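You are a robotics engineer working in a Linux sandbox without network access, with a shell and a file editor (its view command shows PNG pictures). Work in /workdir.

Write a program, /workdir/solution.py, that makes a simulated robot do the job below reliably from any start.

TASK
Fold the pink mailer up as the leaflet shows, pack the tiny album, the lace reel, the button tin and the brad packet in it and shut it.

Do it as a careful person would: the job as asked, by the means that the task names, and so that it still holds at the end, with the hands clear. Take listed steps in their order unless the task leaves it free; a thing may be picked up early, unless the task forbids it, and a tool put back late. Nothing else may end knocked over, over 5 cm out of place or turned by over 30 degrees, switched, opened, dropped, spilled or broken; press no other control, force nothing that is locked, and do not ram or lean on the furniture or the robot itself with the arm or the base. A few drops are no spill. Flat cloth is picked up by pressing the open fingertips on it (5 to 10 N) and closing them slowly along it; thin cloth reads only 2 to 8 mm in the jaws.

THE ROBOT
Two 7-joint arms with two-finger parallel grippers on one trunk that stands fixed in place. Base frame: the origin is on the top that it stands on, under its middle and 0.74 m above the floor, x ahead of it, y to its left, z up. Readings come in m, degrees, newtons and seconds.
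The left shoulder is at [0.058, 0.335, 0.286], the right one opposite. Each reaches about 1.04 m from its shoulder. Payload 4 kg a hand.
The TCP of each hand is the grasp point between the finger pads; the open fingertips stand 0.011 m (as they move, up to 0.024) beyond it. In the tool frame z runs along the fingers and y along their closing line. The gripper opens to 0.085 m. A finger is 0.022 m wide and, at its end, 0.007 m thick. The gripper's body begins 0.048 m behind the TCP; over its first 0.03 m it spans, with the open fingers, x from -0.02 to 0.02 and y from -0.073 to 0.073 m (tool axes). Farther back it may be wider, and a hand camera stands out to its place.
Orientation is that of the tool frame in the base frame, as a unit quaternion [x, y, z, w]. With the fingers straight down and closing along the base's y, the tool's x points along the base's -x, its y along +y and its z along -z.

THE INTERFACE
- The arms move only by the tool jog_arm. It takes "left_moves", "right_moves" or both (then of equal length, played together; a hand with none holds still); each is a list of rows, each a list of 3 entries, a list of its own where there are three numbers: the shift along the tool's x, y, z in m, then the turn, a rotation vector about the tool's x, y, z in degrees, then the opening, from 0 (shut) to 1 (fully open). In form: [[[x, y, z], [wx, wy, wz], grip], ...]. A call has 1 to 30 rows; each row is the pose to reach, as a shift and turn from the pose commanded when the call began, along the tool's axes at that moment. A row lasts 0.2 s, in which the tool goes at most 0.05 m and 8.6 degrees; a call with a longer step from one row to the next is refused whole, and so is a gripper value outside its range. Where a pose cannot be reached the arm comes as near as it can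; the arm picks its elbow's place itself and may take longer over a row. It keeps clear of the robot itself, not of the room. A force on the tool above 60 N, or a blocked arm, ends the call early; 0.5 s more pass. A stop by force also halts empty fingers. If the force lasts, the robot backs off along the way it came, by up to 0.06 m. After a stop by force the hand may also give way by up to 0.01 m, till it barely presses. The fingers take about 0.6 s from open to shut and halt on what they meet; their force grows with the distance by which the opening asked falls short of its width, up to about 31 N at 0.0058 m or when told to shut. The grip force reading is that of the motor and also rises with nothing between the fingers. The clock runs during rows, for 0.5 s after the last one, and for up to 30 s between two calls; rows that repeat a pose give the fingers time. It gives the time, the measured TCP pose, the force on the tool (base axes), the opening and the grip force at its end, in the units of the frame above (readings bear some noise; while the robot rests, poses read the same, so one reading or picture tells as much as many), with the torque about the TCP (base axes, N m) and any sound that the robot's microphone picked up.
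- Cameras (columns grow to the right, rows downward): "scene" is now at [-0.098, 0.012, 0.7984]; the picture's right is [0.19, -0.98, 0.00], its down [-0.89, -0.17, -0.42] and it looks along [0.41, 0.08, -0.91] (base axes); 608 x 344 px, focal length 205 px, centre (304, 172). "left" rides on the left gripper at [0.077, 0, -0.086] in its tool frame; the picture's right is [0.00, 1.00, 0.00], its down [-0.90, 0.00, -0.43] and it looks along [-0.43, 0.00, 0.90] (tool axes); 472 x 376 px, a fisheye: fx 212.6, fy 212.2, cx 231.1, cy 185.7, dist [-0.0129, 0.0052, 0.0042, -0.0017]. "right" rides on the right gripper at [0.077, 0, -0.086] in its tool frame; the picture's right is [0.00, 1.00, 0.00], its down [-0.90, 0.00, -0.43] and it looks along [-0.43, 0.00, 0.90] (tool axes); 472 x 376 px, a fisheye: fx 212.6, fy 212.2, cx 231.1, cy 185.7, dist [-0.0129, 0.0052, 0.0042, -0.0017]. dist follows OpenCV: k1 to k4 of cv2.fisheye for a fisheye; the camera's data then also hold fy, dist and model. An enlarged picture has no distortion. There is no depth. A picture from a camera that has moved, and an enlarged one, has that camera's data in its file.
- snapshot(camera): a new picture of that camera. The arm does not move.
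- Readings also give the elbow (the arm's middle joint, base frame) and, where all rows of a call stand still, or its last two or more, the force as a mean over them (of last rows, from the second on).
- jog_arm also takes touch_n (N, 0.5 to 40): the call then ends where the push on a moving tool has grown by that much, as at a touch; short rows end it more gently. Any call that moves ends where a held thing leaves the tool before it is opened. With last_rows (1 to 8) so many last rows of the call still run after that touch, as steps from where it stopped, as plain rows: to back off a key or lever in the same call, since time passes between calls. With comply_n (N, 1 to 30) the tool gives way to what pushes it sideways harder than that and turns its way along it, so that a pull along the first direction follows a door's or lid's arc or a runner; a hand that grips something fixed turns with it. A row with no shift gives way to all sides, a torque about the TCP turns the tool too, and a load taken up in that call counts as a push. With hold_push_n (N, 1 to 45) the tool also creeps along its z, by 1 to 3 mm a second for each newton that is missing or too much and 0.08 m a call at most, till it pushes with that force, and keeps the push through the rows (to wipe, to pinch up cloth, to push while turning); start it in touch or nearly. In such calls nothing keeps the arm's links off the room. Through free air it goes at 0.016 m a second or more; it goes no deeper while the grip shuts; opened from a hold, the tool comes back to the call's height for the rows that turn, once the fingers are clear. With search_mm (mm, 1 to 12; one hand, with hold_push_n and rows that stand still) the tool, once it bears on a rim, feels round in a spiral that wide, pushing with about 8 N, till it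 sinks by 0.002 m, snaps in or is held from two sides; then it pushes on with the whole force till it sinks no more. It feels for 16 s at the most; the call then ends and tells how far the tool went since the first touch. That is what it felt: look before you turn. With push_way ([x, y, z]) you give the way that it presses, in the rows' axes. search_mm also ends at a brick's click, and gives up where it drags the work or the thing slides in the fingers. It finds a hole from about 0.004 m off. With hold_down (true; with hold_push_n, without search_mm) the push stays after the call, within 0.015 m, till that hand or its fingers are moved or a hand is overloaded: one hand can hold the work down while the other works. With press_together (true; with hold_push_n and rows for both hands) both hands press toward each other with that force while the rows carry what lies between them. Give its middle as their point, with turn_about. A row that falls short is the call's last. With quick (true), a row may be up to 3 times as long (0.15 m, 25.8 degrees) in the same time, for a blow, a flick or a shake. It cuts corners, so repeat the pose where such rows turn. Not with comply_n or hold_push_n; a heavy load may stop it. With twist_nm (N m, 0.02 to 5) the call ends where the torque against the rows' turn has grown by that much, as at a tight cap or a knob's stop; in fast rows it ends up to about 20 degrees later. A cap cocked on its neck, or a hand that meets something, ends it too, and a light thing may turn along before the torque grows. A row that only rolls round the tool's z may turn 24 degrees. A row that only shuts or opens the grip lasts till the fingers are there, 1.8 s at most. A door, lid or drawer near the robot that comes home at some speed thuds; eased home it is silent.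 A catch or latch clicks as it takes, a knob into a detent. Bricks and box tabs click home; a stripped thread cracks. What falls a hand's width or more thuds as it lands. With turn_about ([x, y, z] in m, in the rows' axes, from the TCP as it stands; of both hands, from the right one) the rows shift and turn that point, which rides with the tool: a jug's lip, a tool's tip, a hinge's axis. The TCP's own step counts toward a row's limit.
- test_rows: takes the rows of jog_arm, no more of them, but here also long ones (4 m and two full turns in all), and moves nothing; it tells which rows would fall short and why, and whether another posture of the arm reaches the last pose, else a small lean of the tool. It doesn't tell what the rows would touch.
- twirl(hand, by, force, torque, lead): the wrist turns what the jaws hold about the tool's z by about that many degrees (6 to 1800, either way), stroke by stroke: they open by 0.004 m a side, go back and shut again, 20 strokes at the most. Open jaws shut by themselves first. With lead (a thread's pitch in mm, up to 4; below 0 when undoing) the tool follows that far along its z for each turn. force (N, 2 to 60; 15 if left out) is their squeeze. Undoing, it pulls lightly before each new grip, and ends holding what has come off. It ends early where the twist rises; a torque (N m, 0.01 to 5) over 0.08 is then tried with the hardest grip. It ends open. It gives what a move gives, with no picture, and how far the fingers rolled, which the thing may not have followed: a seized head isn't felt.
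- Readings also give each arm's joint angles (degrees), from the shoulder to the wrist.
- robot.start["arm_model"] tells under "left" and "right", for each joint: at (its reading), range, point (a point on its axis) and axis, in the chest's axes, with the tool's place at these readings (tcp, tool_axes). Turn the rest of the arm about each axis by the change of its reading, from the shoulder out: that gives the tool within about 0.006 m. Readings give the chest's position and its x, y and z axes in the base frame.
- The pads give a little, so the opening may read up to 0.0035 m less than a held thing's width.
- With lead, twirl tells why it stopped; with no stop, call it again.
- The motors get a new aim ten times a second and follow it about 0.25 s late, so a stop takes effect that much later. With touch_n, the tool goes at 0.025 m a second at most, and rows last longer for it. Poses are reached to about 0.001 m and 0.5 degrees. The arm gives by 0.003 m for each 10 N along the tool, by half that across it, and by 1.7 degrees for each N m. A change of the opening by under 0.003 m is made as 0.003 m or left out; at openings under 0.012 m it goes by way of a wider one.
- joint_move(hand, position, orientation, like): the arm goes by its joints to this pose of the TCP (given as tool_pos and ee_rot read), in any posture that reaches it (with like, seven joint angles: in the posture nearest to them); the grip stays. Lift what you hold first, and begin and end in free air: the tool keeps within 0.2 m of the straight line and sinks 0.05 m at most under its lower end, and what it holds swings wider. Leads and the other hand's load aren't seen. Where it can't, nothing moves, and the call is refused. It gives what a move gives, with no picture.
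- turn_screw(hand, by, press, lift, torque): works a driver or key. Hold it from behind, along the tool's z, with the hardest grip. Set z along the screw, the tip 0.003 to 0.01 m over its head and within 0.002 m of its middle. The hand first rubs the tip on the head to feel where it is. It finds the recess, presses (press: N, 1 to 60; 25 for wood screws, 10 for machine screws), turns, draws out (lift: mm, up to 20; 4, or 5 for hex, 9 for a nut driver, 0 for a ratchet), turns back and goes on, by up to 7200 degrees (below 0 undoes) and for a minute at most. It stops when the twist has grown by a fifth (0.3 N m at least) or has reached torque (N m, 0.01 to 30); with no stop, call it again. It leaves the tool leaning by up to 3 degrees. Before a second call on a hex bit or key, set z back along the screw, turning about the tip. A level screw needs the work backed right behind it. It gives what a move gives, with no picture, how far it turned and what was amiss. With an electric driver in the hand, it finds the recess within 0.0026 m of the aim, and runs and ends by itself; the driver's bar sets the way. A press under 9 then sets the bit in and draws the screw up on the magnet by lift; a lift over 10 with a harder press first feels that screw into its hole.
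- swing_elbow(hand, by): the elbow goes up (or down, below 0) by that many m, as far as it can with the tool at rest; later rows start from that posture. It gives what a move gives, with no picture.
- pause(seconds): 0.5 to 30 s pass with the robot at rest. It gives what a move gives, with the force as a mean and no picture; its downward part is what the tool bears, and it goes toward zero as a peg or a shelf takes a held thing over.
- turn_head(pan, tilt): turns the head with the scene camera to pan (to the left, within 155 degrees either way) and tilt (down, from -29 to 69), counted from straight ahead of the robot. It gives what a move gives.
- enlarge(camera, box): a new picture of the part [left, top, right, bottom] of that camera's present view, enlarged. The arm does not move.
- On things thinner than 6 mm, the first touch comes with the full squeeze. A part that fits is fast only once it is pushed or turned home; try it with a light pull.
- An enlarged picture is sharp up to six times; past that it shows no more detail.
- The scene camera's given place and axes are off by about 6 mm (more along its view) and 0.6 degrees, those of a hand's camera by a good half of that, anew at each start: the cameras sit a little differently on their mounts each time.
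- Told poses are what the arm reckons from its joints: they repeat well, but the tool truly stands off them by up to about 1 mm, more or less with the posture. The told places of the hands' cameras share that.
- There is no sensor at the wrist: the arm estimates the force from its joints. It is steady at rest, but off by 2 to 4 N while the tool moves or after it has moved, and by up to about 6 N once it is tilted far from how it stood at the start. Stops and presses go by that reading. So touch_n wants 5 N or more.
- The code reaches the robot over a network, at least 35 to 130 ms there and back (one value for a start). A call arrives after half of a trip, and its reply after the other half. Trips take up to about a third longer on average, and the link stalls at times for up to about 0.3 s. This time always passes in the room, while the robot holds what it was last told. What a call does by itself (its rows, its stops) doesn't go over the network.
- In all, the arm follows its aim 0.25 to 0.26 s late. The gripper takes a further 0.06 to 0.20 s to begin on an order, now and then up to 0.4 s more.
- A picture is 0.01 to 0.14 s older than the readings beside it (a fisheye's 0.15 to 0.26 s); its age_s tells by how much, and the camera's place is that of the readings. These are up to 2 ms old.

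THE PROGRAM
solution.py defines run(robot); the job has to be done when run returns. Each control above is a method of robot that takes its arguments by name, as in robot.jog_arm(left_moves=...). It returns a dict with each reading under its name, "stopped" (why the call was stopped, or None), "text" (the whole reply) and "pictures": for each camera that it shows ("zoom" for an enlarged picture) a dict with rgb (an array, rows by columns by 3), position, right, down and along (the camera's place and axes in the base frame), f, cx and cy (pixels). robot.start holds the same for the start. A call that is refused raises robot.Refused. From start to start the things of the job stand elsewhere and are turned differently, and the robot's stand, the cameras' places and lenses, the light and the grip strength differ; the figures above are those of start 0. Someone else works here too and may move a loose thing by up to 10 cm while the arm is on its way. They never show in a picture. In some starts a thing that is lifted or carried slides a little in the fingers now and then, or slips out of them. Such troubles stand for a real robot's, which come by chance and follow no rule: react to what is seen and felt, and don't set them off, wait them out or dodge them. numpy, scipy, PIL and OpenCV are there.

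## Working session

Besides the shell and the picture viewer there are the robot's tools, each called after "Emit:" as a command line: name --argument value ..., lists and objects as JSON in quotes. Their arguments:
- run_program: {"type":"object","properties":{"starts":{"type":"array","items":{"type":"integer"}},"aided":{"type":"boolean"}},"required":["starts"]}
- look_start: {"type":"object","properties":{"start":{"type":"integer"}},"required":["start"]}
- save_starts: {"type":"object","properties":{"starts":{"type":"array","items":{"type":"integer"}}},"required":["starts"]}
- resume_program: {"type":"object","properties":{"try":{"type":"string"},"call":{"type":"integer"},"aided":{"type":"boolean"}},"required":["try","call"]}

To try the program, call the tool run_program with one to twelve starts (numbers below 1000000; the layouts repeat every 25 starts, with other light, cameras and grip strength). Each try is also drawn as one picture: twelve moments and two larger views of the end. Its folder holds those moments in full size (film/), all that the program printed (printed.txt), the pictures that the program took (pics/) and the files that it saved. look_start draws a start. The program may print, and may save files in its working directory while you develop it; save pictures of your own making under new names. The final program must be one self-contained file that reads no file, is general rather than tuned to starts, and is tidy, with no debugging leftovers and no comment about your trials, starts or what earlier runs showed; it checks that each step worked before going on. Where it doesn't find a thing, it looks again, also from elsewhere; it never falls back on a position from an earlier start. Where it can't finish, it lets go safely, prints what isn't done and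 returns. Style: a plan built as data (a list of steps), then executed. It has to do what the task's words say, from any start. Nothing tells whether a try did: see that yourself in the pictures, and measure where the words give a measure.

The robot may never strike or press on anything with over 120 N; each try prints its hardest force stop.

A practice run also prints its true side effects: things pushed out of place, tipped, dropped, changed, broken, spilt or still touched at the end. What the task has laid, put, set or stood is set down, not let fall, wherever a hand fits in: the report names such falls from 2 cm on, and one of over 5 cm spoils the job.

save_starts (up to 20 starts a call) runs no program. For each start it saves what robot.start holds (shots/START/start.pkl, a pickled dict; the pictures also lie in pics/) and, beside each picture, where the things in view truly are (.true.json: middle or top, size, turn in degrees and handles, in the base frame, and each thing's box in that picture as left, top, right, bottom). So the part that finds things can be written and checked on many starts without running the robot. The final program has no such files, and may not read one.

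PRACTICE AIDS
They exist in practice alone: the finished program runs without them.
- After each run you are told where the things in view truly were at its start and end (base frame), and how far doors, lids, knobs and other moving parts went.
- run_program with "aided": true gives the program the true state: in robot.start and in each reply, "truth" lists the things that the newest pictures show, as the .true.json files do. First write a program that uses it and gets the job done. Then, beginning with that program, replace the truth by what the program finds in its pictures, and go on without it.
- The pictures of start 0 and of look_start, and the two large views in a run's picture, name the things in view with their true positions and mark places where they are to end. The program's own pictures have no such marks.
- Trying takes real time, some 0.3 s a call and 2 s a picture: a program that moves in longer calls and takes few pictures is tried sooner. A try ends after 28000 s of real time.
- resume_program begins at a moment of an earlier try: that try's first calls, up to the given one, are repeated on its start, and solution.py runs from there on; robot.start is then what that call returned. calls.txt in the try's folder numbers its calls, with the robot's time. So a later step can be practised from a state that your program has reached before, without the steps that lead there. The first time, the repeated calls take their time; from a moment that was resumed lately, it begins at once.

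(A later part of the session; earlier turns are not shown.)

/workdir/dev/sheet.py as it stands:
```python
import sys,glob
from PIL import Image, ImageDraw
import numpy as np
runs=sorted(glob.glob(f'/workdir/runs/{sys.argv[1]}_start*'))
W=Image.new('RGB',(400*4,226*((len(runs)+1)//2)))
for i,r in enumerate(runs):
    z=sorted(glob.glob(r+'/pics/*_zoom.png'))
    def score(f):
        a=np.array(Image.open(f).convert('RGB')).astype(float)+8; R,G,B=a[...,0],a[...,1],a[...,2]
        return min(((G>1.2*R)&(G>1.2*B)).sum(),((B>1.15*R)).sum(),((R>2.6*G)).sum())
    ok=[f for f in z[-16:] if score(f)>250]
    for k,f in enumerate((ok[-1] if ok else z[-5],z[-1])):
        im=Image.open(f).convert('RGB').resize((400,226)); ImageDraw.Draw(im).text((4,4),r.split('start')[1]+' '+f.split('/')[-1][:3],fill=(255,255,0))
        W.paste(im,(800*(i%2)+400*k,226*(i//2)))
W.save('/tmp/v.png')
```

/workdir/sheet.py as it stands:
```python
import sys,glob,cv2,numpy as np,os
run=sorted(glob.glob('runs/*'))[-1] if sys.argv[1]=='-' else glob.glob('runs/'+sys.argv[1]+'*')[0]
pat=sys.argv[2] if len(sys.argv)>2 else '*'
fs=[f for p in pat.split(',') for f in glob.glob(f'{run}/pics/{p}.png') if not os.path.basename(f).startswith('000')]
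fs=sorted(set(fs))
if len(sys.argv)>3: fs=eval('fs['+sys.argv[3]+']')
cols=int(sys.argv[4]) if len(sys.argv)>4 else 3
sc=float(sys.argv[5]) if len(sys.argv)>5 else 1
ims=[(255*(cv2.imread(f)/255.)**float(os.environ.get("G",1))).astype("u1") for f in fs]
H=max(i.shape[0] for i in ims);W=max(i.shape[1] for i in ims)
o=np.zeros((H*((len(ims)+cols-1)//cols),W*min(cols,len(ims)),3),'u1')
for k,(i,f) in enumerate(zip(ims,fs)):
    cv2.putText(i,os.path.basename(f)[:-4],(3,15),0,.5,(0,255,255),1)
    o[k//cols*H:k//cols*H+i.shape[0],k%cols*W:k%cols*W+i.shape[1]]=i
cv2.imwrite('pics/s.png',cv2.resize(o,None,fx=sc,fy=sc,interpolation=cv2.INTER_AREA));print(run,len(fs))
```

View /tmp/v.png

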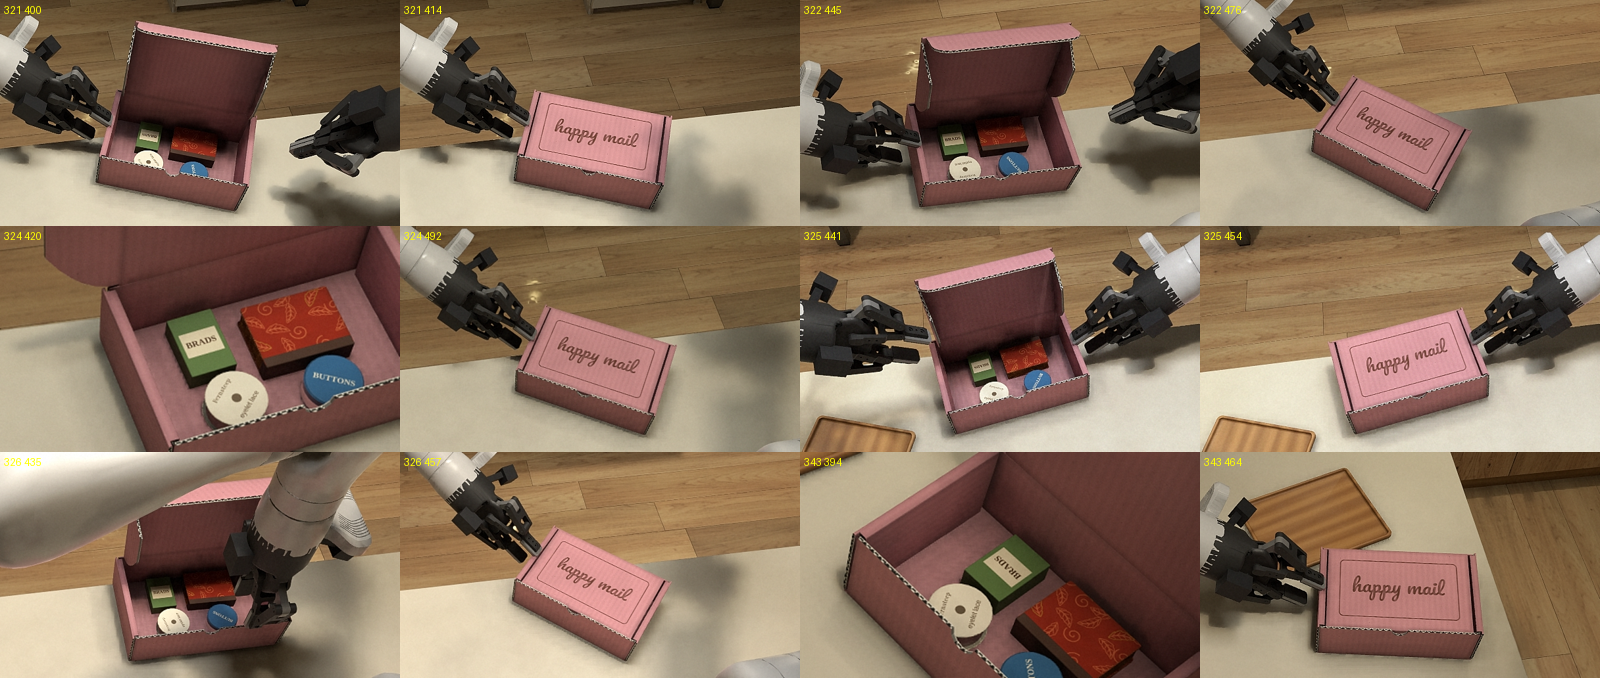

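Emit:
run_program --starts '[327,328,329,330,331,336,369]'

```text
start 327: the program ran to its end; ended at 999 s after 411 calls; force stops 0; side effects: none; picture: runs/123_start327/film.png
truly, at the start (base frame, m): pink mailer middle [0.346, -0.187, 0.002], turned 83.0 degrees; tiny album middle [0.319, 0.229, 0.014], turned -103.0 degrees; pink mailer inside top [0.342, -0.187, 0.003], turned 83.0 degrees; lace reel middle [0.295, 0.147, 0.014], turned -106.0 degrees; button tin middle [0.223, 0.256, 0.014], turned -114.0 degrees; brad packet middle [0.2, 0.178, 0.013], turned -110.0 degrees; wooden goods platter middle [0.26, 0.204, 0.005], turned -106.0 degrees; pink mailer right front ear middle [0.46, -0.065, 0.002], turned to -0.0 degrees (shut 90.0, open 0.0); pink mailer front wall middle [0.444, -0.199, 0.002], turned to 0.0 degrees (shut 90.0, open 0.0); pink mailer right outer wall middle [0.363, -0.047, 0.002], turned to 0.0 degrees (shut 90.0, open 0.0); pink mailer right wall top middle [0.368, -0.012, 0.002], turned to 0.0 degrees (shut 90.0, open 0.0); pink mailer right inner wall middle [0.372, 0.023, 0.002], turned to 0.0 degrees (shut 90.0, open 0.0); pink mailer right back ear middle [0.266, -0.042, 0.002], turned to 0.0 degrees (shut 90.0, open 0.0); pink mailer back wall middle [0.248, -0.175, 0.002], turned to -0.0 degrees (shut 90.0, open 0.0); pink mailer left front ear middle [0.427, -0.333, 0.002], turned to -0.0 degrees (shut 90.0, open 0.0); pink mailer left outer wall middle [0.329, -0.327, 0.002], turned to 0.0 degrees (shut 90.0, open 0.0)
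truly, at the end (base frame, m): pink mailer middle [0.421, -0.104, 0.002], turned -81.0 degrees; pink mailer right wall top middle [0.437, -0.208, 0.066], turned to 92.3 degrees (shut 90.0, open 0.0); pink mailer right outer wall middle [0.438, -0.211, 0.034], turned to 89.6 degrees (shut 90.0, open 0.0); pink mailer right lid wing middle [0.436, -0.198, 0.04], turned to 93.6 degrees (shut 90.0, open 0.0); pink mailer right inner wall middle [0.437, -0.204, 0.034], turned to 87.0 degrees (shut 90.0, open 0.0)
truly, parts that move: pink mailer right front ear turns from 90 (shut) to 0 (open) degrees: -0 at the start, -76.6 to 153.1 on the way, 89.6 at the end; pink mailer front wall turns from 90 (shut) to 0 (open) degrees: 0 at the start, 0 to 160.7 on the way, 89.2 at the end; pink mailer right outer wall turns from 90 (shut) to 0 (open) degrees: 0 at the start, -0.1 to 90.4 on the way, 89.6 at the end; pink mailer right wall top turns from 90 (shut) to 0 (open) degrees: 0 at the start, -0.4 to 94.6 on the way, 92.3 at the end; pink mailer right inner wall turns from 90 (shut) to 0 (open) degrees: 0 at the start, 0 to 126 on the way, 87 at the end; pink mailer right back ear turns from 90 (shut) to 0 (open) degrees: 0 at the start, -27.8 to 150.4 on the way, 89.6 at the end; pink mailer back wall turns from 90 (shut) to 0 (open) degrees: -0 at the start, -0.9 to 147.8 on the way, 91.2 at the end; pink mailer left front ear turns from 90 (shut) to 0 (open) degrees: -0 at the start, -76.6 to 150.8 on the way, 89.6 at the end
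The mailer is folded, packed and shut.

start 328: the program ran to its end; ended at 902 s after 393 calls; force stops 0; side effects: none; picture: runs/123_start328/film.png
truly, at the start (base frame, m): pink mailer middle [0.372, -0.248, 0.002], turned 125.0 degrees; tiny album middle [0.276, 0.124, 0.014], turned -154.0 degrees; pink mailer inside top [0.369, -0.25, 0.003], turned 125.0 degrees; lace reel middle [0.197, 0.091, 0.014], turned -157.0 degrees; button tin middle [0.237, 0.216, 0.014], turned -165.0 degrees; brad packet middle [0.161, 0.184, 0.013], turned -161.0 degrees; pink mailer front wall middle [0.454, -0.191, 0.002], turned to 0.0 degrees (shut 90.0, open 0.0); pink mailer left front ear middle [0.53, -0.303, 0.002], turned to -0.0 degrees (shut 90.0, open 0.0); pink mailer left outer wall middle [0.453, -0.364, 0.002], turned to 0.0 degrees (shut 90.0, open 0.0); pink mailer right front ear middle [0.376, -0.081, 0.002], turned to -0.0 degrees (shut 90.0, open 0.0); pink mailer left wall top middle [0.473, -0.393, 0.002], turned to 0.0 degrees (shut 90.0, open 0.0); pink mailer left inner wall middle [0.494, -0.422, 0.002], turned to 0.0 degrees (shut 90.0, open 0.0); pink mailer right outer wall middle [0.292, -0.132, 0.002], turned to 0.0 degrees (shut 90.0, open 0.0); pink mailer back wall middle [0.291, -0.304, 0.002], turned to -0.0 degrees (shut 90.0, open 0.0); pink mailer left back ear middle [0.369, -0.414, 0.002], turned to 0.0 degrees (shut 90.0, open 0.0); pink mailer right wall top middle [0.272, -0.103, 0.002], turned to 0.0 degrees (shut 90.0, open 0.0)
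truly, at the end (base frame, m): pink mailer middle [0.412, -0.078, 0.002], turned -90.0 degrees; pink mailer right wall top middle [0.413, -0.183, 0.066], turned to 91.6 degrees (shut 90.0, open 0.0); pink mailer right outer wall middle [0.413, -0.186, 0.034], turned to 89.6 degrees (shut 90.0, open 0.0); pink mailer right lid wing middle [0.412, -0.174, 0.04], turned to 92.9 degrees (shut 90.0, open 0.0); pink mailer right inner wall middle [0.413, -0.179, 0.034], turned to 87.7 degrees (shut 90.0, open 0.0)
truly, parts that move: pink mailer front wall turns from 90 (shut) to 0 (open) degrees: 0 at the start, 0 to 160 on the way, 89.2 at the end; pink mailer left front ear turns from 90 (shut) to 0 (open) degrees: -0 at the start, -74.4 to 150.5 on the way, 89.6 at the end; pink mailer left outer wall turns from 90 (shut) to 0 (open) degrees: 0 at the start, -0.1 to 90.4 on the way, 89.6 at the end; pink mailer right front ear turns from 90 (shut) to 0 (open) degrees: -0 at the start, -74.4 to 152.2 on the way, 89.6 at the end; pink mailer left wall top turns from 90 (shut) to 0 (open) degrees: 0 at the start, -0.2 to 94.2 on the way, 92.6 at the end; pink mailer left inner wall turns from 90 (shut) to 0 (open) degrees: 0 at the start, 0 to 122.8 on the way, 86.8 at the end; pink mailer right outer wall turns from 90 (shut) to 0 (open) degrees: 0 at the start, -0.1 to 90.5 on the way, 89.6 at the end; pink mailer back wall turns from 90 (shut) to 0 (open) degrees: -0 at the start, -0.3 to 147.8 on the way, 91.1 at the end
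The mailer is folded, packed and shut.

start 329: the program ran to its end; ended at 1122 s after 454 calls; force stops 0; side effects: none; picture: runs/123_start329/film.png
truly, at the start (base frame, m): pink mailer middle [0.289, -0.185, 0.002], turned 80.0 degrees; tiny album middle [0.342, 0.11, 0.014], turned 168.0 degrees; pink mailer inside top [0.285, -0.185, 0.003], turned 80.0 degrees; lace reel middle [0.26, 0.131, 0.014], turned 165.0 degrees; button tin middle [0.367, 0.206, 0.014], turned 157.0 degrees; brad packet middle [0.288, 0.227, 0.013], turned 161.0 degrees; pink mailer right front ear middle [0.408, -0.069, 0.002], turned to -0.0 degrees (shut 90.0, open 0.0); pink mailer front wall middle [0.386, -0.202, 0.002], turned to 0.0 degrees (shut 90.0, open 0.0); pink mailer right outer wall middle [0.312, -0.046, 0.002], turned to 0.0 degrees (shut 90.0, open 0.0); pink mailer right wall top middle [0.318, -0.011, 0.002], turned to 0.0 degrees (shut 90.0, open 0.0); pink mailer right inner wall middle [0.324, 0.024, 0.002], turned to 0.0 degrees (shut 90.0, open 0.0); pink mailer left front ear middle [0.363, -0.335, 0.002], turned to -0.0 degrees (shut 90.0, open 0.0); pink mailer right back ear middle [0.215, -0.036, 0.002], turned to 0.0 degrees (shut 90.0, open 0.0); wooden goods platter middle [0.316, 0.168, 0.005], turned 165.0 degrees; pink mailer back wall middle [0.191, -0.169, 0.002], turned to -0.0 degrees (shut 90.0, open 0.0); pink mailer left outer wall middle [0.265, -0.324, 0.002], turned to 0.0 degrees (shut 90.0, open 0.0)
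truly, at the end (base frame, m): pink mailer right wall top middle [0.318, -0.312, 0.066], turned to 92.1 degrees (shut 90.0, open 0.0); pink mailer right lid wing middle [0.323, -0.303, 0.04], turned to 94.1 degrees (shut 90.0, open 0.0); pink mailer right outer wall middle [0.317, -0.314, 0.034], turned to 89.6 degrees (shut 90.0, open 0.0); pink mailer lid middle [0.372, -0.221, 0.064], turned to 90.9 degrees (shut 90.0, open 0.0); pink mailer right inner wall middle [0.32, -0.308, 0.034], turned to 87.3 degrees (shut 90.0, open 0.0); pink mailer back wall middle [0.428, -0.254, 0.034], turned to 91.1 degrees (shut 90.0, open 0.0); pink mailer left wall top middle [0.425, -0.13, 0.067], turned to 89.8 degrees (shut 90.0, open 0.0); pink mailer tuck flap middle [0.316, -0.188, 0.033], turned to 88.8 degrees (shut 90.0, open 0.0); pink mailer front wall middle [0.314, -0.187, 0.034], turned to 89.2 degrees (shut 90.0, open 0.0)
truly, parts that move: pink mailer right front ear turns from 90 (shut) to 0 (open) degrees: -0 at the start, -75.2 to 153.9 on the way, 89.6 at the end; pink mailer front wall turns from 90 (shut) to 0 (open) degrees: 0 at the start, 0 to 160.3 on the way, 89.2 at the end; pink mailer right outer wall turns from 90 (shut) to 0 (open) degrees: 0 at the start, -0.1 to 90.4 on the way, 89.6 at the end; pink mailer right wall top turns from 90 (shut) to 0 (open) degrees: 0 at the start, -0.5 to 94.9 on the way, 92.1 at the end; pink mailer right inner wall turns from 90 (shut) to 0 (open) degrees: 0 at the start, 0 to 124.9 on the way, 87.3 at the end; pink mailer left front ear turns from 90 (shut) to 0 (open) degrees: -0 at the start, -75.2 to 153.2 on the way, 89.6 at the end; pink mailer right back ear turns from 90 (shut) to 0 (open) degrees: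 0 at the start, -27.7 to 148.6 on the way, 89.6 at the end; pink mailer back wall turns from 90 (shut) to 0 (open) degrees: -0 at the start, -0.5 to 147.4 on the way, 91.1 at the end
The mailer is folded, packed and shut.

start 330: the program ran to its end; ended at 958 s after 419 calls; force stops 0; side effects: none; picture: runs/123_start330/film.png
truly, at the start (base frame, m): pink mailer middle [0.25, -0.165, 0.002], turned 53.0 degrees; tiny album middle [0.228, 0.233, 0.014], turned 103.0 degrees; pink mailer inside top [0.247, -0.163, 0.003], turned 53.0 degrees; lace reel middle [0.214, 0.317, 0.014], turned 100.0 degrees; button tin middle [0.327, 0.25, 0.014], turned 92.0 degrees; brad packet middle [0.313, 0.331, 0.013], turned 96.0 degrees; pink mailer right inner wall middle [0.378, 0.004, 0.002], turned to 0.0 degrees (shut 90.0, open 0.0); pink mailer right wall top middle [0.356, -0.024, 0.002], turned to 0.0 degrees (shut 90.0, open 0.0); pink mailer right outer wall middle [0.335, -0.053, 0.002], turned to 0.0 degrees (shut 90.0, open 0.0); pink mailer right front ear middle [0.409, -0.117, 0.002], turned to -0.0 degrees (shut 90.0, open 0.0); pink mailer right back ear middle [0.253, 0.001, 0.002], turned to 0.0 degrees (shut 90.0, open 0.0); pink mailer right lid wing middle [0.165, 0.051, 0.002], turned to 0.0 degrees (shut 90.0, open 0.0); pink mailer front wall middle [0.329, -0.225, 0.002], turned to 0.0 degrees (shut 90.0, open 0.0); pink mailer back wall middle [0.171, -0.106, 0.002], turned to -0.0 degrees (shut 90.0, open 0.0); pink mailer lid middle [0.093, -0.047, 0.002], turned to 0.0 degrees (shut 90.0, open 0.0); wooden goods platter middle [0.271, 0.281, 0.005], turned 100.0 degrees
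truly, at the end (base frame, m): pink mailer middle [0.37, -0.265, 0.002], turned -130.0 degrees; pink mailer right wall top middle [0.303, -0.346, 0.066], turned to 91.9 degrees (shut 90.0, open 0.0); pink mailer lid middle [0.371, -0.265, 0.064], turned to 90.9 degrees (shut 90.0, open 0.0); pink mailer back wall middle [0.421, -0.307, 0.034], turned to 91.1 degrees (shut 90.0, open 0.0); pink mailer right lid wing middle [0.309, -0.338, 0.04], turned to 92.8 degrees (shut 90.0, open 0.0); pink mailer right inner wall middle [0.305, -0.343, 0.034], turned to 87.5 degrees (shut 90.0, open 0.0); pink mailer right outer wall middle [0.301, -0.348, 0.034], turned to 89.6 degrees (shut 90.0, open 0.0); pink mailer left wall top middle [0.438, -0.184, 0.066], turned to 92.6 degrees (shut 90.0, open 0.0); pink mailer left lid wing middle [0.432, -0.191, 0.04], turned to 93.2 degrees (shut 90.0, open 0.0); pink mailer tuck flap middle [0.321, -0.224, 0.033], turned to 88.8 degrees (shut 90.0, open 0.0); pink mailer front wall middle [0.319, -0.222, 0.034], turned to 89.2 degrees (shut 90.0, open 0.0); pink mailer left inner wall middle [0.435, -0.187, 0.034], turned to 86.7 degrees (shut 90.0, open 0.0); pink mailer left outer wall middle [0.44, -0.182, 0.034], turned to 89.6 degrees (shut 90.0, open 0.0); wooden goods platter middle [0.28, 0.285, 0.005], turned 97.0 degrees
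truly, parts that move: pink mailer right inner wall turns from 90 (shut) to 0 (open) degrees: 0 at the start, 0 to 127.1 on the way, 87.5 at the end; pink mailer right wall top turns from 90 (shut) to 0 (open) degrees: 0 at the start, -0.6 to 93.8 on the way, 91.9 at the end; pink mailer right outer wall turns from 90 (shut) to 0 (open) degrees: 0 at the start, -0.1 to 90.5 on the way, 89.6 at the end; pink mailer right front ear turns from 90 (shut) to 0 (open) degrees: -0 at the start, -76.9 to 152.2 on the way, 89.6 at the end; pink mailer right back ear turns from 90 (shut) to 0 (open) degrees: 0 at the start, -27.8 to 149.3 on the way, 89.6 at the end; pink mailer right lid wing turns from 90 (shut) to 0 (open) degrees: 0 at the start, -21.1 to 162.6 on the way, 92.8 at the end; pink mailer front wall turns from 90 (shut) to 0 (open) degrees: 0 at the start, 0 to 160.8 on the way, 89.2 at the end; pink mailer back wall turns from 90 (shut) to 0 (open) degrees: -0 at the start, -0.3 to 147.9 on the way, 91.1 at the end
The mailer is folded, packed and shut.

start 331: the program ran to its end; ended at 1032 s after 417 calls; force stops 0; side effects: none; picture: runs/123_start331/film.png
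truly, at the start (base frame, m): pink mailer middle [0.204, -0.138, 0.002], turned 143.0 degrees; tiny album middle [0.313, 0.279, 0.014], turned 166.0 degrees; pink mailer inside top [0.201, -0.141, 0.003], turned 143.0 degrees; lace reel middle [0.232, 0.304, 0.014], turned 163.0 degrees; button tin middle [0.342, 0.375, 0.014], turned 155.0 degrees; brad packet middle [0.264, 0.399, 0.013], turned 159.0 degrees; pink mailer front wall middle [0.264, -0.059, 0.002], turned to 0.0 degrees (shut 90.0, open 0.0); pink mailer left front ear middle [0.37, -0.142, 0.002], turned to -0.0 degrees (shut 90.0, open 0.0); wooden goods platter middle [0.289, 0.338, 0.005], turned 163.0 degrees; pink mailer right front ear middle [0.156, 0.022, 0.002], turned to -0.0 degrees (shut 90.0, open 0.0); pink mailer left outer wall middle [0.316, -0.224, 0.002], turned to 0.0 degrees (shut 90.0, open 0.0); pink mailer left wall top middle [0.344, -0.245, 0.002], turned to 0.0 degrees (shut 90.0, open 0.0); pink mailer left inner wall middle [0.372, -0.267, 0.002], turned to 0.0 degrees (shut 90.0, open 0.0); pink mailer right outer wall middle [0.092, -0.052, 0.002], turned to 0.0 degrees (shut 90.0, open 0.0)
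truly, at the end (base frame, m): pink mailer middle [0.368, 0.099, 0.002], turned -81.0 degrees; tiny album middle [0.401, 0.074, 0.013], turned 9.0 degrees; pink mailer inside top [0.372, 0.1, 0.003], turned -81.0 degrees; button tin middle [0.348, 0.06, 0.013], turned -29.0 degrees; brad packet middle [0.392, 0.147, 0.012], turned 99.0 degrees; pink mailer left wall top middle [0.352, 0.203, 0.066], turned to 91.8 degrees (shut 90.0, open 0.0); wooden goods platter middle [0.291, 0.34, 0.005], turned 164.0 degrees; pink mailer left outer wall middle [0.352, 0.206, 0.034], turned to 89.6 degrees (shut 90.0, open 0.0); pink mailer left lid wing middle [0.353, 0.193, 0.04], turned to 94.1 degrees (shut 90.0, open 0.0); pink mailer left inner wall middle [0.353, 0.199, 0.034], turned to 87.5 degrees (shut 90.0, open 0.0)
truly, parts that move: pink mailer front wall turns from 90 (shut) to 0 (open) degrees: 0 at the start, 0 to 160.3 on the way, 89.2 at the end; pink mailer left front ear turns from 90 (shut) to 0 (open) degrees: -0 at the start, -75.4 to 152.2 on the way, 89.6 at the end; pink mailer right front ear turns from 90 (shut) to 0 (open) degrees: -0 at the start, -75.4 to 153 on the way, 89.6 at the end; pink mailer left outer wall turns from 90 (shut) to 0 (open) degrees: 0 at the start, -0.1 to 90.4 on the way, 89.6 at the end; pink mailer left wall top turns from 90 (shut) to 0 (open) degrees: 0 at the start, -0.3 to 94 on the way, 91.8 at the end; pink mailer left inner wall turns from 90 (shut) to 0 (open) degrees: 0 at the start, 0 to 123.8 on the way, 87.5 at the end; pink mailer right outer wall turns from 90 (shut) to 0 (open) degrees: 0 at the start, -0.1 to 90.4 on the way, 89.6 at the end; pink mailer left back ear turns from 90 (shut) to 0 (open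) degrees: 0 at the start, -30.2 to 149.3 on the way, 89.6 at the end
The mailer is folded, packed and shut.

start 336: the program ran to its end; ended at 1079 s after 459 calls; force stops 0; side effects: none; picture: runs/123_start336/film.png
truly, at the start (base frame, m): pink mailer middle [0.169, -0.081, 0.002], turned 37.0 degrees; tiny album middle [0.451, 0.37, 0.014], turned -101.0 degrees; pink mailer inside top [0.167, -0.078, 0.003], turned 37.0 degrees; lace reel middle [0.431, 0.287, 0.014], turned -104.0 degrees; button tin middle [0.354, 0.393, 0.014], turned -112.0 degrees; brad packet middle [0.334, 0.314, 0.013], turned -108.0 degrees; pink mailer right inner wall middle [0.339, 0.046, 0.002], turned to 0.0 degrees (shut 90.0, open 0.0); wooden goods platter middle [0.393, 0.343, 0.005], turned -104.0 degrees; pink mailer right wall top middle [0.311, 0.025, 0.002], turned to 0.0 degrees (shut 90.0, open 0.0); pink mailer right outer wall middle [0.282, 0.003, 0.002], turned to 0.0 degrees (shut 90.0, open 0.0); pink mailer right front ear middle [0.336, -0.079, 0.002], turned to -0.0 degrees (shut 90.0, open 0.0); pink mailer right back ear middle [0.218, 0.078, 0.002], turned to 0.0 degrees (shut 90.0, open 0.0); pink mailer right lid wing middle [0.148, 0.15, 0.002], turned to 0.0 degrees (shut 90.0, open 0.0); pink mailer front wall middle [0.228, -0.16, 0.002], turned to 0.0 degrees (shut 90.0, open 0.0); pink mailer back wall middle [0.11, -0.002, 0.002], turned to -0.0 degrees (shut 90.0, open 0.0); album binding leaflet middle [0.489, 0.996, 0.233], turned 45.0 degrees
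truly, at the end (base frame, m): pink mailer middle [0.451, 0.092, 0.002], turned -95.0 degrees; lace reel middle [0.432, 0.132, 0.013], turned -169.0 degrees; button tin middle [0.426, 0.059, 0.013], turned -161.0 degrees; brad packet middle [0.487, 0.133, 0.012], turned 85.0 degrees; wooden goods platter middle [0.393, 0.343, 0.005], turned -104.0 degrees; pink mailer left wall top middle [0.46, 0.197, 0.067], turned to 88.4 degrees (shut 90.0, open 0.0); pink mailer left outer wall middle [0.46, 0.201, 0.034], turned to 89.6 degrees (shut 90.0, open 0.0); pink mailer left lid wing middle [0.459, 0.188, 0.04], turned to 92.9 degrees (shut 90.0, open 0.0); pink mailer left inner wall middle [0.459, 0.193, 0.035], turned to 91.0 degrees (shut 90.0, open 0.0)
truly, parts that move: pink mailer right inner wall turns from 90 (shut) to 0 (open) degrees: 0 at the start, 0 to 124 on the way, 86 at the end; pink mailer right wall top turns from 90 (shut) to 0 (open) degrees: 0 at the start, -0.8 to 94.7 on the way, 93.3 at the end; pink mailer right outer wall turns from 90 (shut) to 0 (open) degrees: 0 at the start, -0.1 to 90.5 on the way, 89.6 at the end; pink mailer right front ear turns from 90 (shut) to 0 (open) degrees: -0 at the start, -76.9 to 153.8 on the way, 90 at the end; pink mailer right back ear turns from 90 (shut) to 0 (open) degrees: 0 at the start, -41.8 to 150.2 on the way, 89.6 at the end; pink mailer right lid wing turns from 90 (shut) to 0 (open) degrees: 0 at the start, -22.3 to 162.9 on the way, 94.2 at the end; pink mailer front wall turns from 90 (shut) to 0 (open) degrees: 0 at the start, 0 to 160.8 on the way, 89.2 at the end; pink mailer back wall turns from 90 (shut) to 0 (open) degrees: -0 at the start, -0 to 151.2 on the way, 91.1 at the end
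pack the button tin: the button tin is not in the fingers
The mailer is folded, packed and shut.

start 369: the program ran to its end; ended at 1057 s after 444 calls; force stops 0; side effects: none; picture: runs/123_start369/film.png
truly, at the start (base frame, m): pink mailer middle [0.214, -0.178, 0.002], turned 79.0 degrees; tiny album middle [0.369, 0.149, 0.014], turned -178.0 degrees; pink mailer inside top [0.21, -0.177, 0.003], turned 79.0 degrees; lace reel middle [0.284, 0.149, 0.014], turned 179.0 degrees; button tin middle [0.37, 0.249, 0.014], turned 171.0 degrees; brad packet middle [0.288, 0.249, 0.013], turned 175.0 degrees; pink mailer right front ear middle [0.336, -0.064, 0.002], turned to -0.0 degrees (shut 90.0, open 0.0); wooden goods platter middle [0.329, 0.199, 0.005], turned 179.0 degrees; pink mailer front wall middle [0.311, -0.197, 0.002], turned to 0.0 degrees (shut 90.0, open 0.0); pink mailer right outer wall middle [0.241, -0.04, 0.002], turned to 0.0 degrees (shut 90.0, open 0.0); pink mailer right wall top middle [0.248, -0.005, 0.002], turned to 0.0 degrees (shut 90.0, open 0.0); pink mailer right inner wall middle [0.255, 0.03, 0.002], turned to 0.0 degrees (shut 90.0, open 0.0); pink mailer left front ear middle [0.284, -0.329, 0.002], turned to -0.0 degrees (shut 90.0, open 0.0); pink mailer right back ear middle [0.144, -0.027, 0.002], turned to 0.0 degrees (shut 90.0, open 0.0); pink mailer left outer wall middle [0.187, -0.316, 0.002], turned to 0.0 degrees (shut 90.0, open 0.0); pink mailer back wall middle [0.117, -0.159, 0.002], turned to -0.0 degrees (shut 90.0, open 0.0)
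truly, at the end (base frame, m): pink mailer middle [0.373, -0.262, 0.002], turned -130.0 degrees; pink mailer right wall top middle [0.305, -0.343, 0.066], turned to 92.4 degrees (shut 90.0, open 0.0); pink mailer lid middle [0.373, -0.262, 0.064], turned to 90.8 degrees (shut 90.0, open 0.0); pink mailer back wall middle [0.423, -0.304, 0.034], turned to 91.1 degrees (shut 90.0, open 0.0); pink mailer right lid wing middle [0.312, -0.334, 0.04], turned to 95.0 degrees (shut 90.0, open 0.0); pink mailer right inner wall middle [0.308, -0.34, 0.034], turned to 87.0 degrees (shut 90.0, open 0.0); pink mailer right outer wall middle [0.303, -0.345, 0.034], turned to 89.6 degrees (shut 90.0, open 0.0); pink mailer left wall top middle [0.44, -0.181, 0.066], turned to 91.7 degrees (shut 90.0, open 0.0); pink mailer left lid wing middle [0.434, -0.188, 0.04], turned to 92.7 degrees (shut 90.0, open 0.0); pink mailer tuck flap middle [0.324, -0.221, 0.033], turned to 88.8 degrees (shut 90.0, open 0.0); pink mailer front wall middle [0.322, -0.219, 0.034], turned to 89.2 degrees (shut 90.0, open 0.0); pink mailer left inner wall middle [0.438, -0.184, 0.034], turned to 87.6 degrees (shut 90.0, open 0.0); pink mailer left outer wall middle [0.443, -0.179, 0.034], turned to 89.6 degrees (shut 90.0, open 0.0)
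truly, parts that move: pink mailer right front ear turns from 90 (shut) to 0 (open) degrees: -0 at the start, -77.4 to 156.9 on the way, 89.6 at the end; pink mailer front wall turns from 90 (shut) to 0 (open) degrees: 0 at the start, 0 to 160.9 on the way, 89.2 at the end; pink mailer right outer wall turns from 90 (shut) to 0 (open) degrees: 0 at the start, -0.1 to 90.4 on the way, 89.6 at the end; pink mailer right wall top turns from 90 (shut) to 0 (open) degrees: 0 at the start, -0.4 to 94.6 on the way, 92.4 at the end; pink mailer right inner wall turns from 90 (shut) to 0 (open) degrees: 0 at the start, 0 to 125.7 on the way, 87 at the end; pink mailer left front ear turns from 90 (shut) to 0 (open) degrees: -0 at the start, -77.4 to 152.9 on the way, 89.6 at the end; pink mailer right back ear turns from 90 (shut) to 0 (open) degrees: 0 at the start, -24 to 146.3 on the way, 89.6 at the end; pink mailer left outer wall turns from 90 (shut) to 0 (open) degrees: 0 at the start, -0.1 to 90.4 on the way, 89.6 at the end
The mailer is folded, packed and shut.
```

```bash
cd /workdir && python3 dev/sheet.py 123; cmp solution.py runs/123_start369/solution.py && echo same; grep -n -i -E "open\(|pickle|\.json|truth|imwrite|\.save|trial|start [0-9]|layout|earlier|debug|TODO|\bprint\(" solution.py | cut -c1-150; sed -n 1,24p solution.py | cut -c1-150; cat runs/12[0-3]_start*/printed.txt | sort | uniq -c
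```

```text
same
1907:                print(f"{step.name}: {hitch}")
2294:            print(f"Stopped: {trouble}.")
2297:    print("Not done: " + "; ".join(left) if left else "The mailer is folded, packed and shut.")
"""Folds the pink mailer, packs the four goods into it and shuts it.

Lengths are in mm and angles in degrees, except at the robot's interface. The mailer's own frame has its
origin under the middle of its floor, x along the front wall, y toward the lid and z up.
"""
import contextlib
import functools
import itertools
from dataclasses import dataclass, field, replace

import cv2
import numpy as np
from scipy import ndimage, sparse
from scipy.sparse.csgraph import dijkstra
from scipy.spatial import cKDTree
from scipy.spatial.transform import Rotation

X, Y, UP = np.eye(3)
SIDES = {-1: "left", 1: "right"}


class GiveUp(Exception):
    """The job cannot be finished; the text says why."""

     25 The mailer is folded, packed and shut.
      1 fold the right wing in: the hold on the mailer did not take
      2 pack the button tin: the button tin is not in the fingers
      2 pack the lace reel: the lace reel is not in the fingers
      1 pack the tiny album: the tiny album is not in the fingers
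```

View /tmp/v.png

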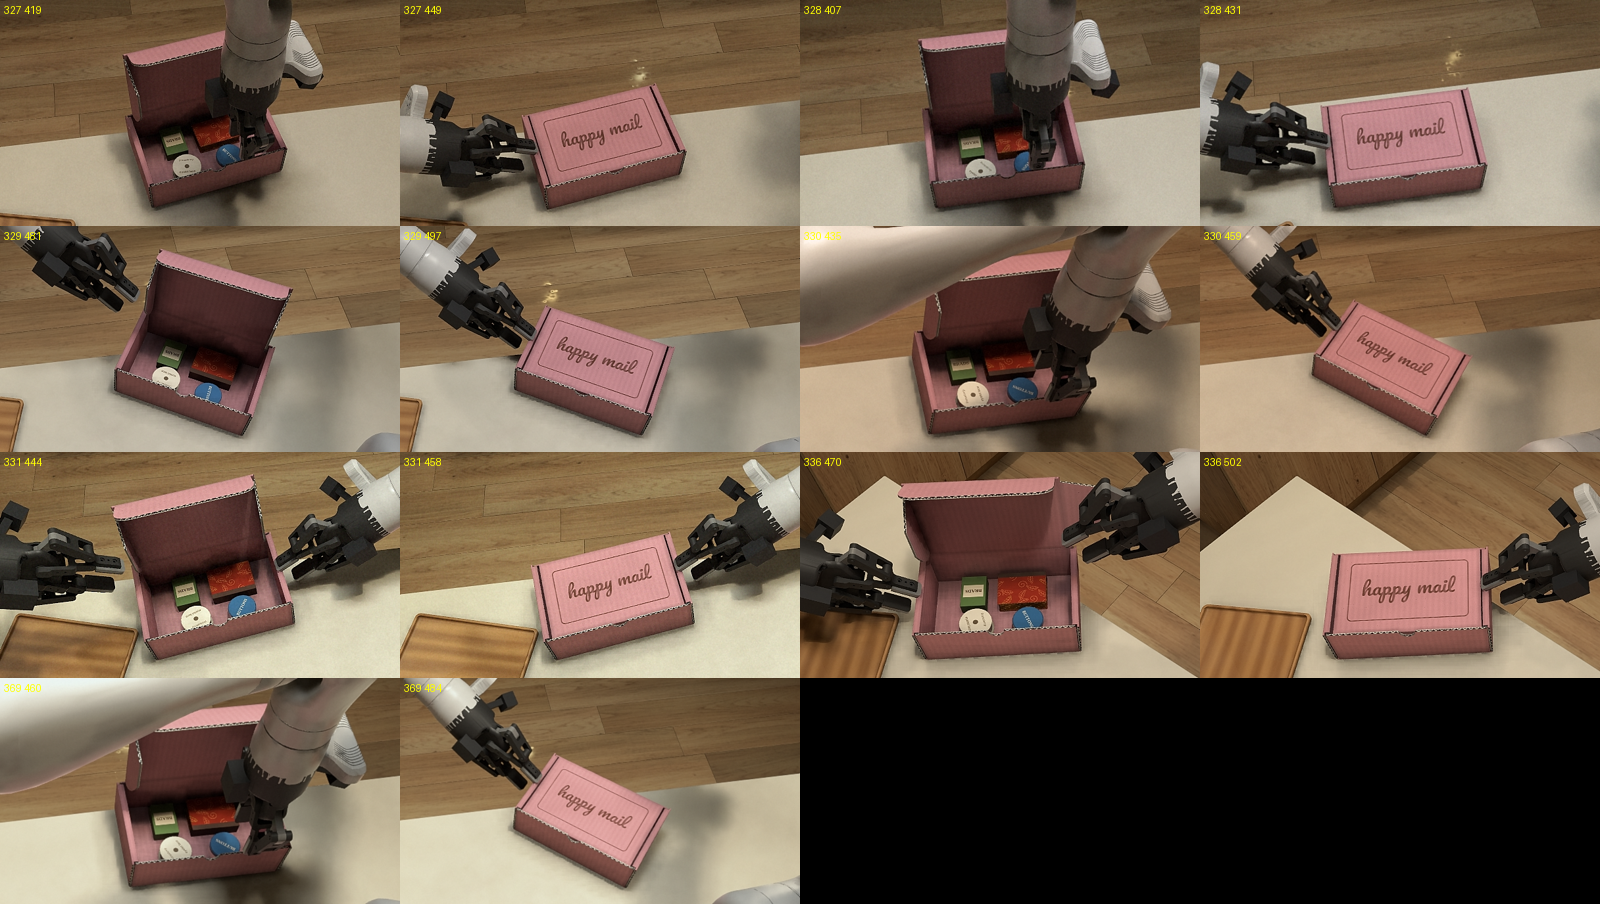

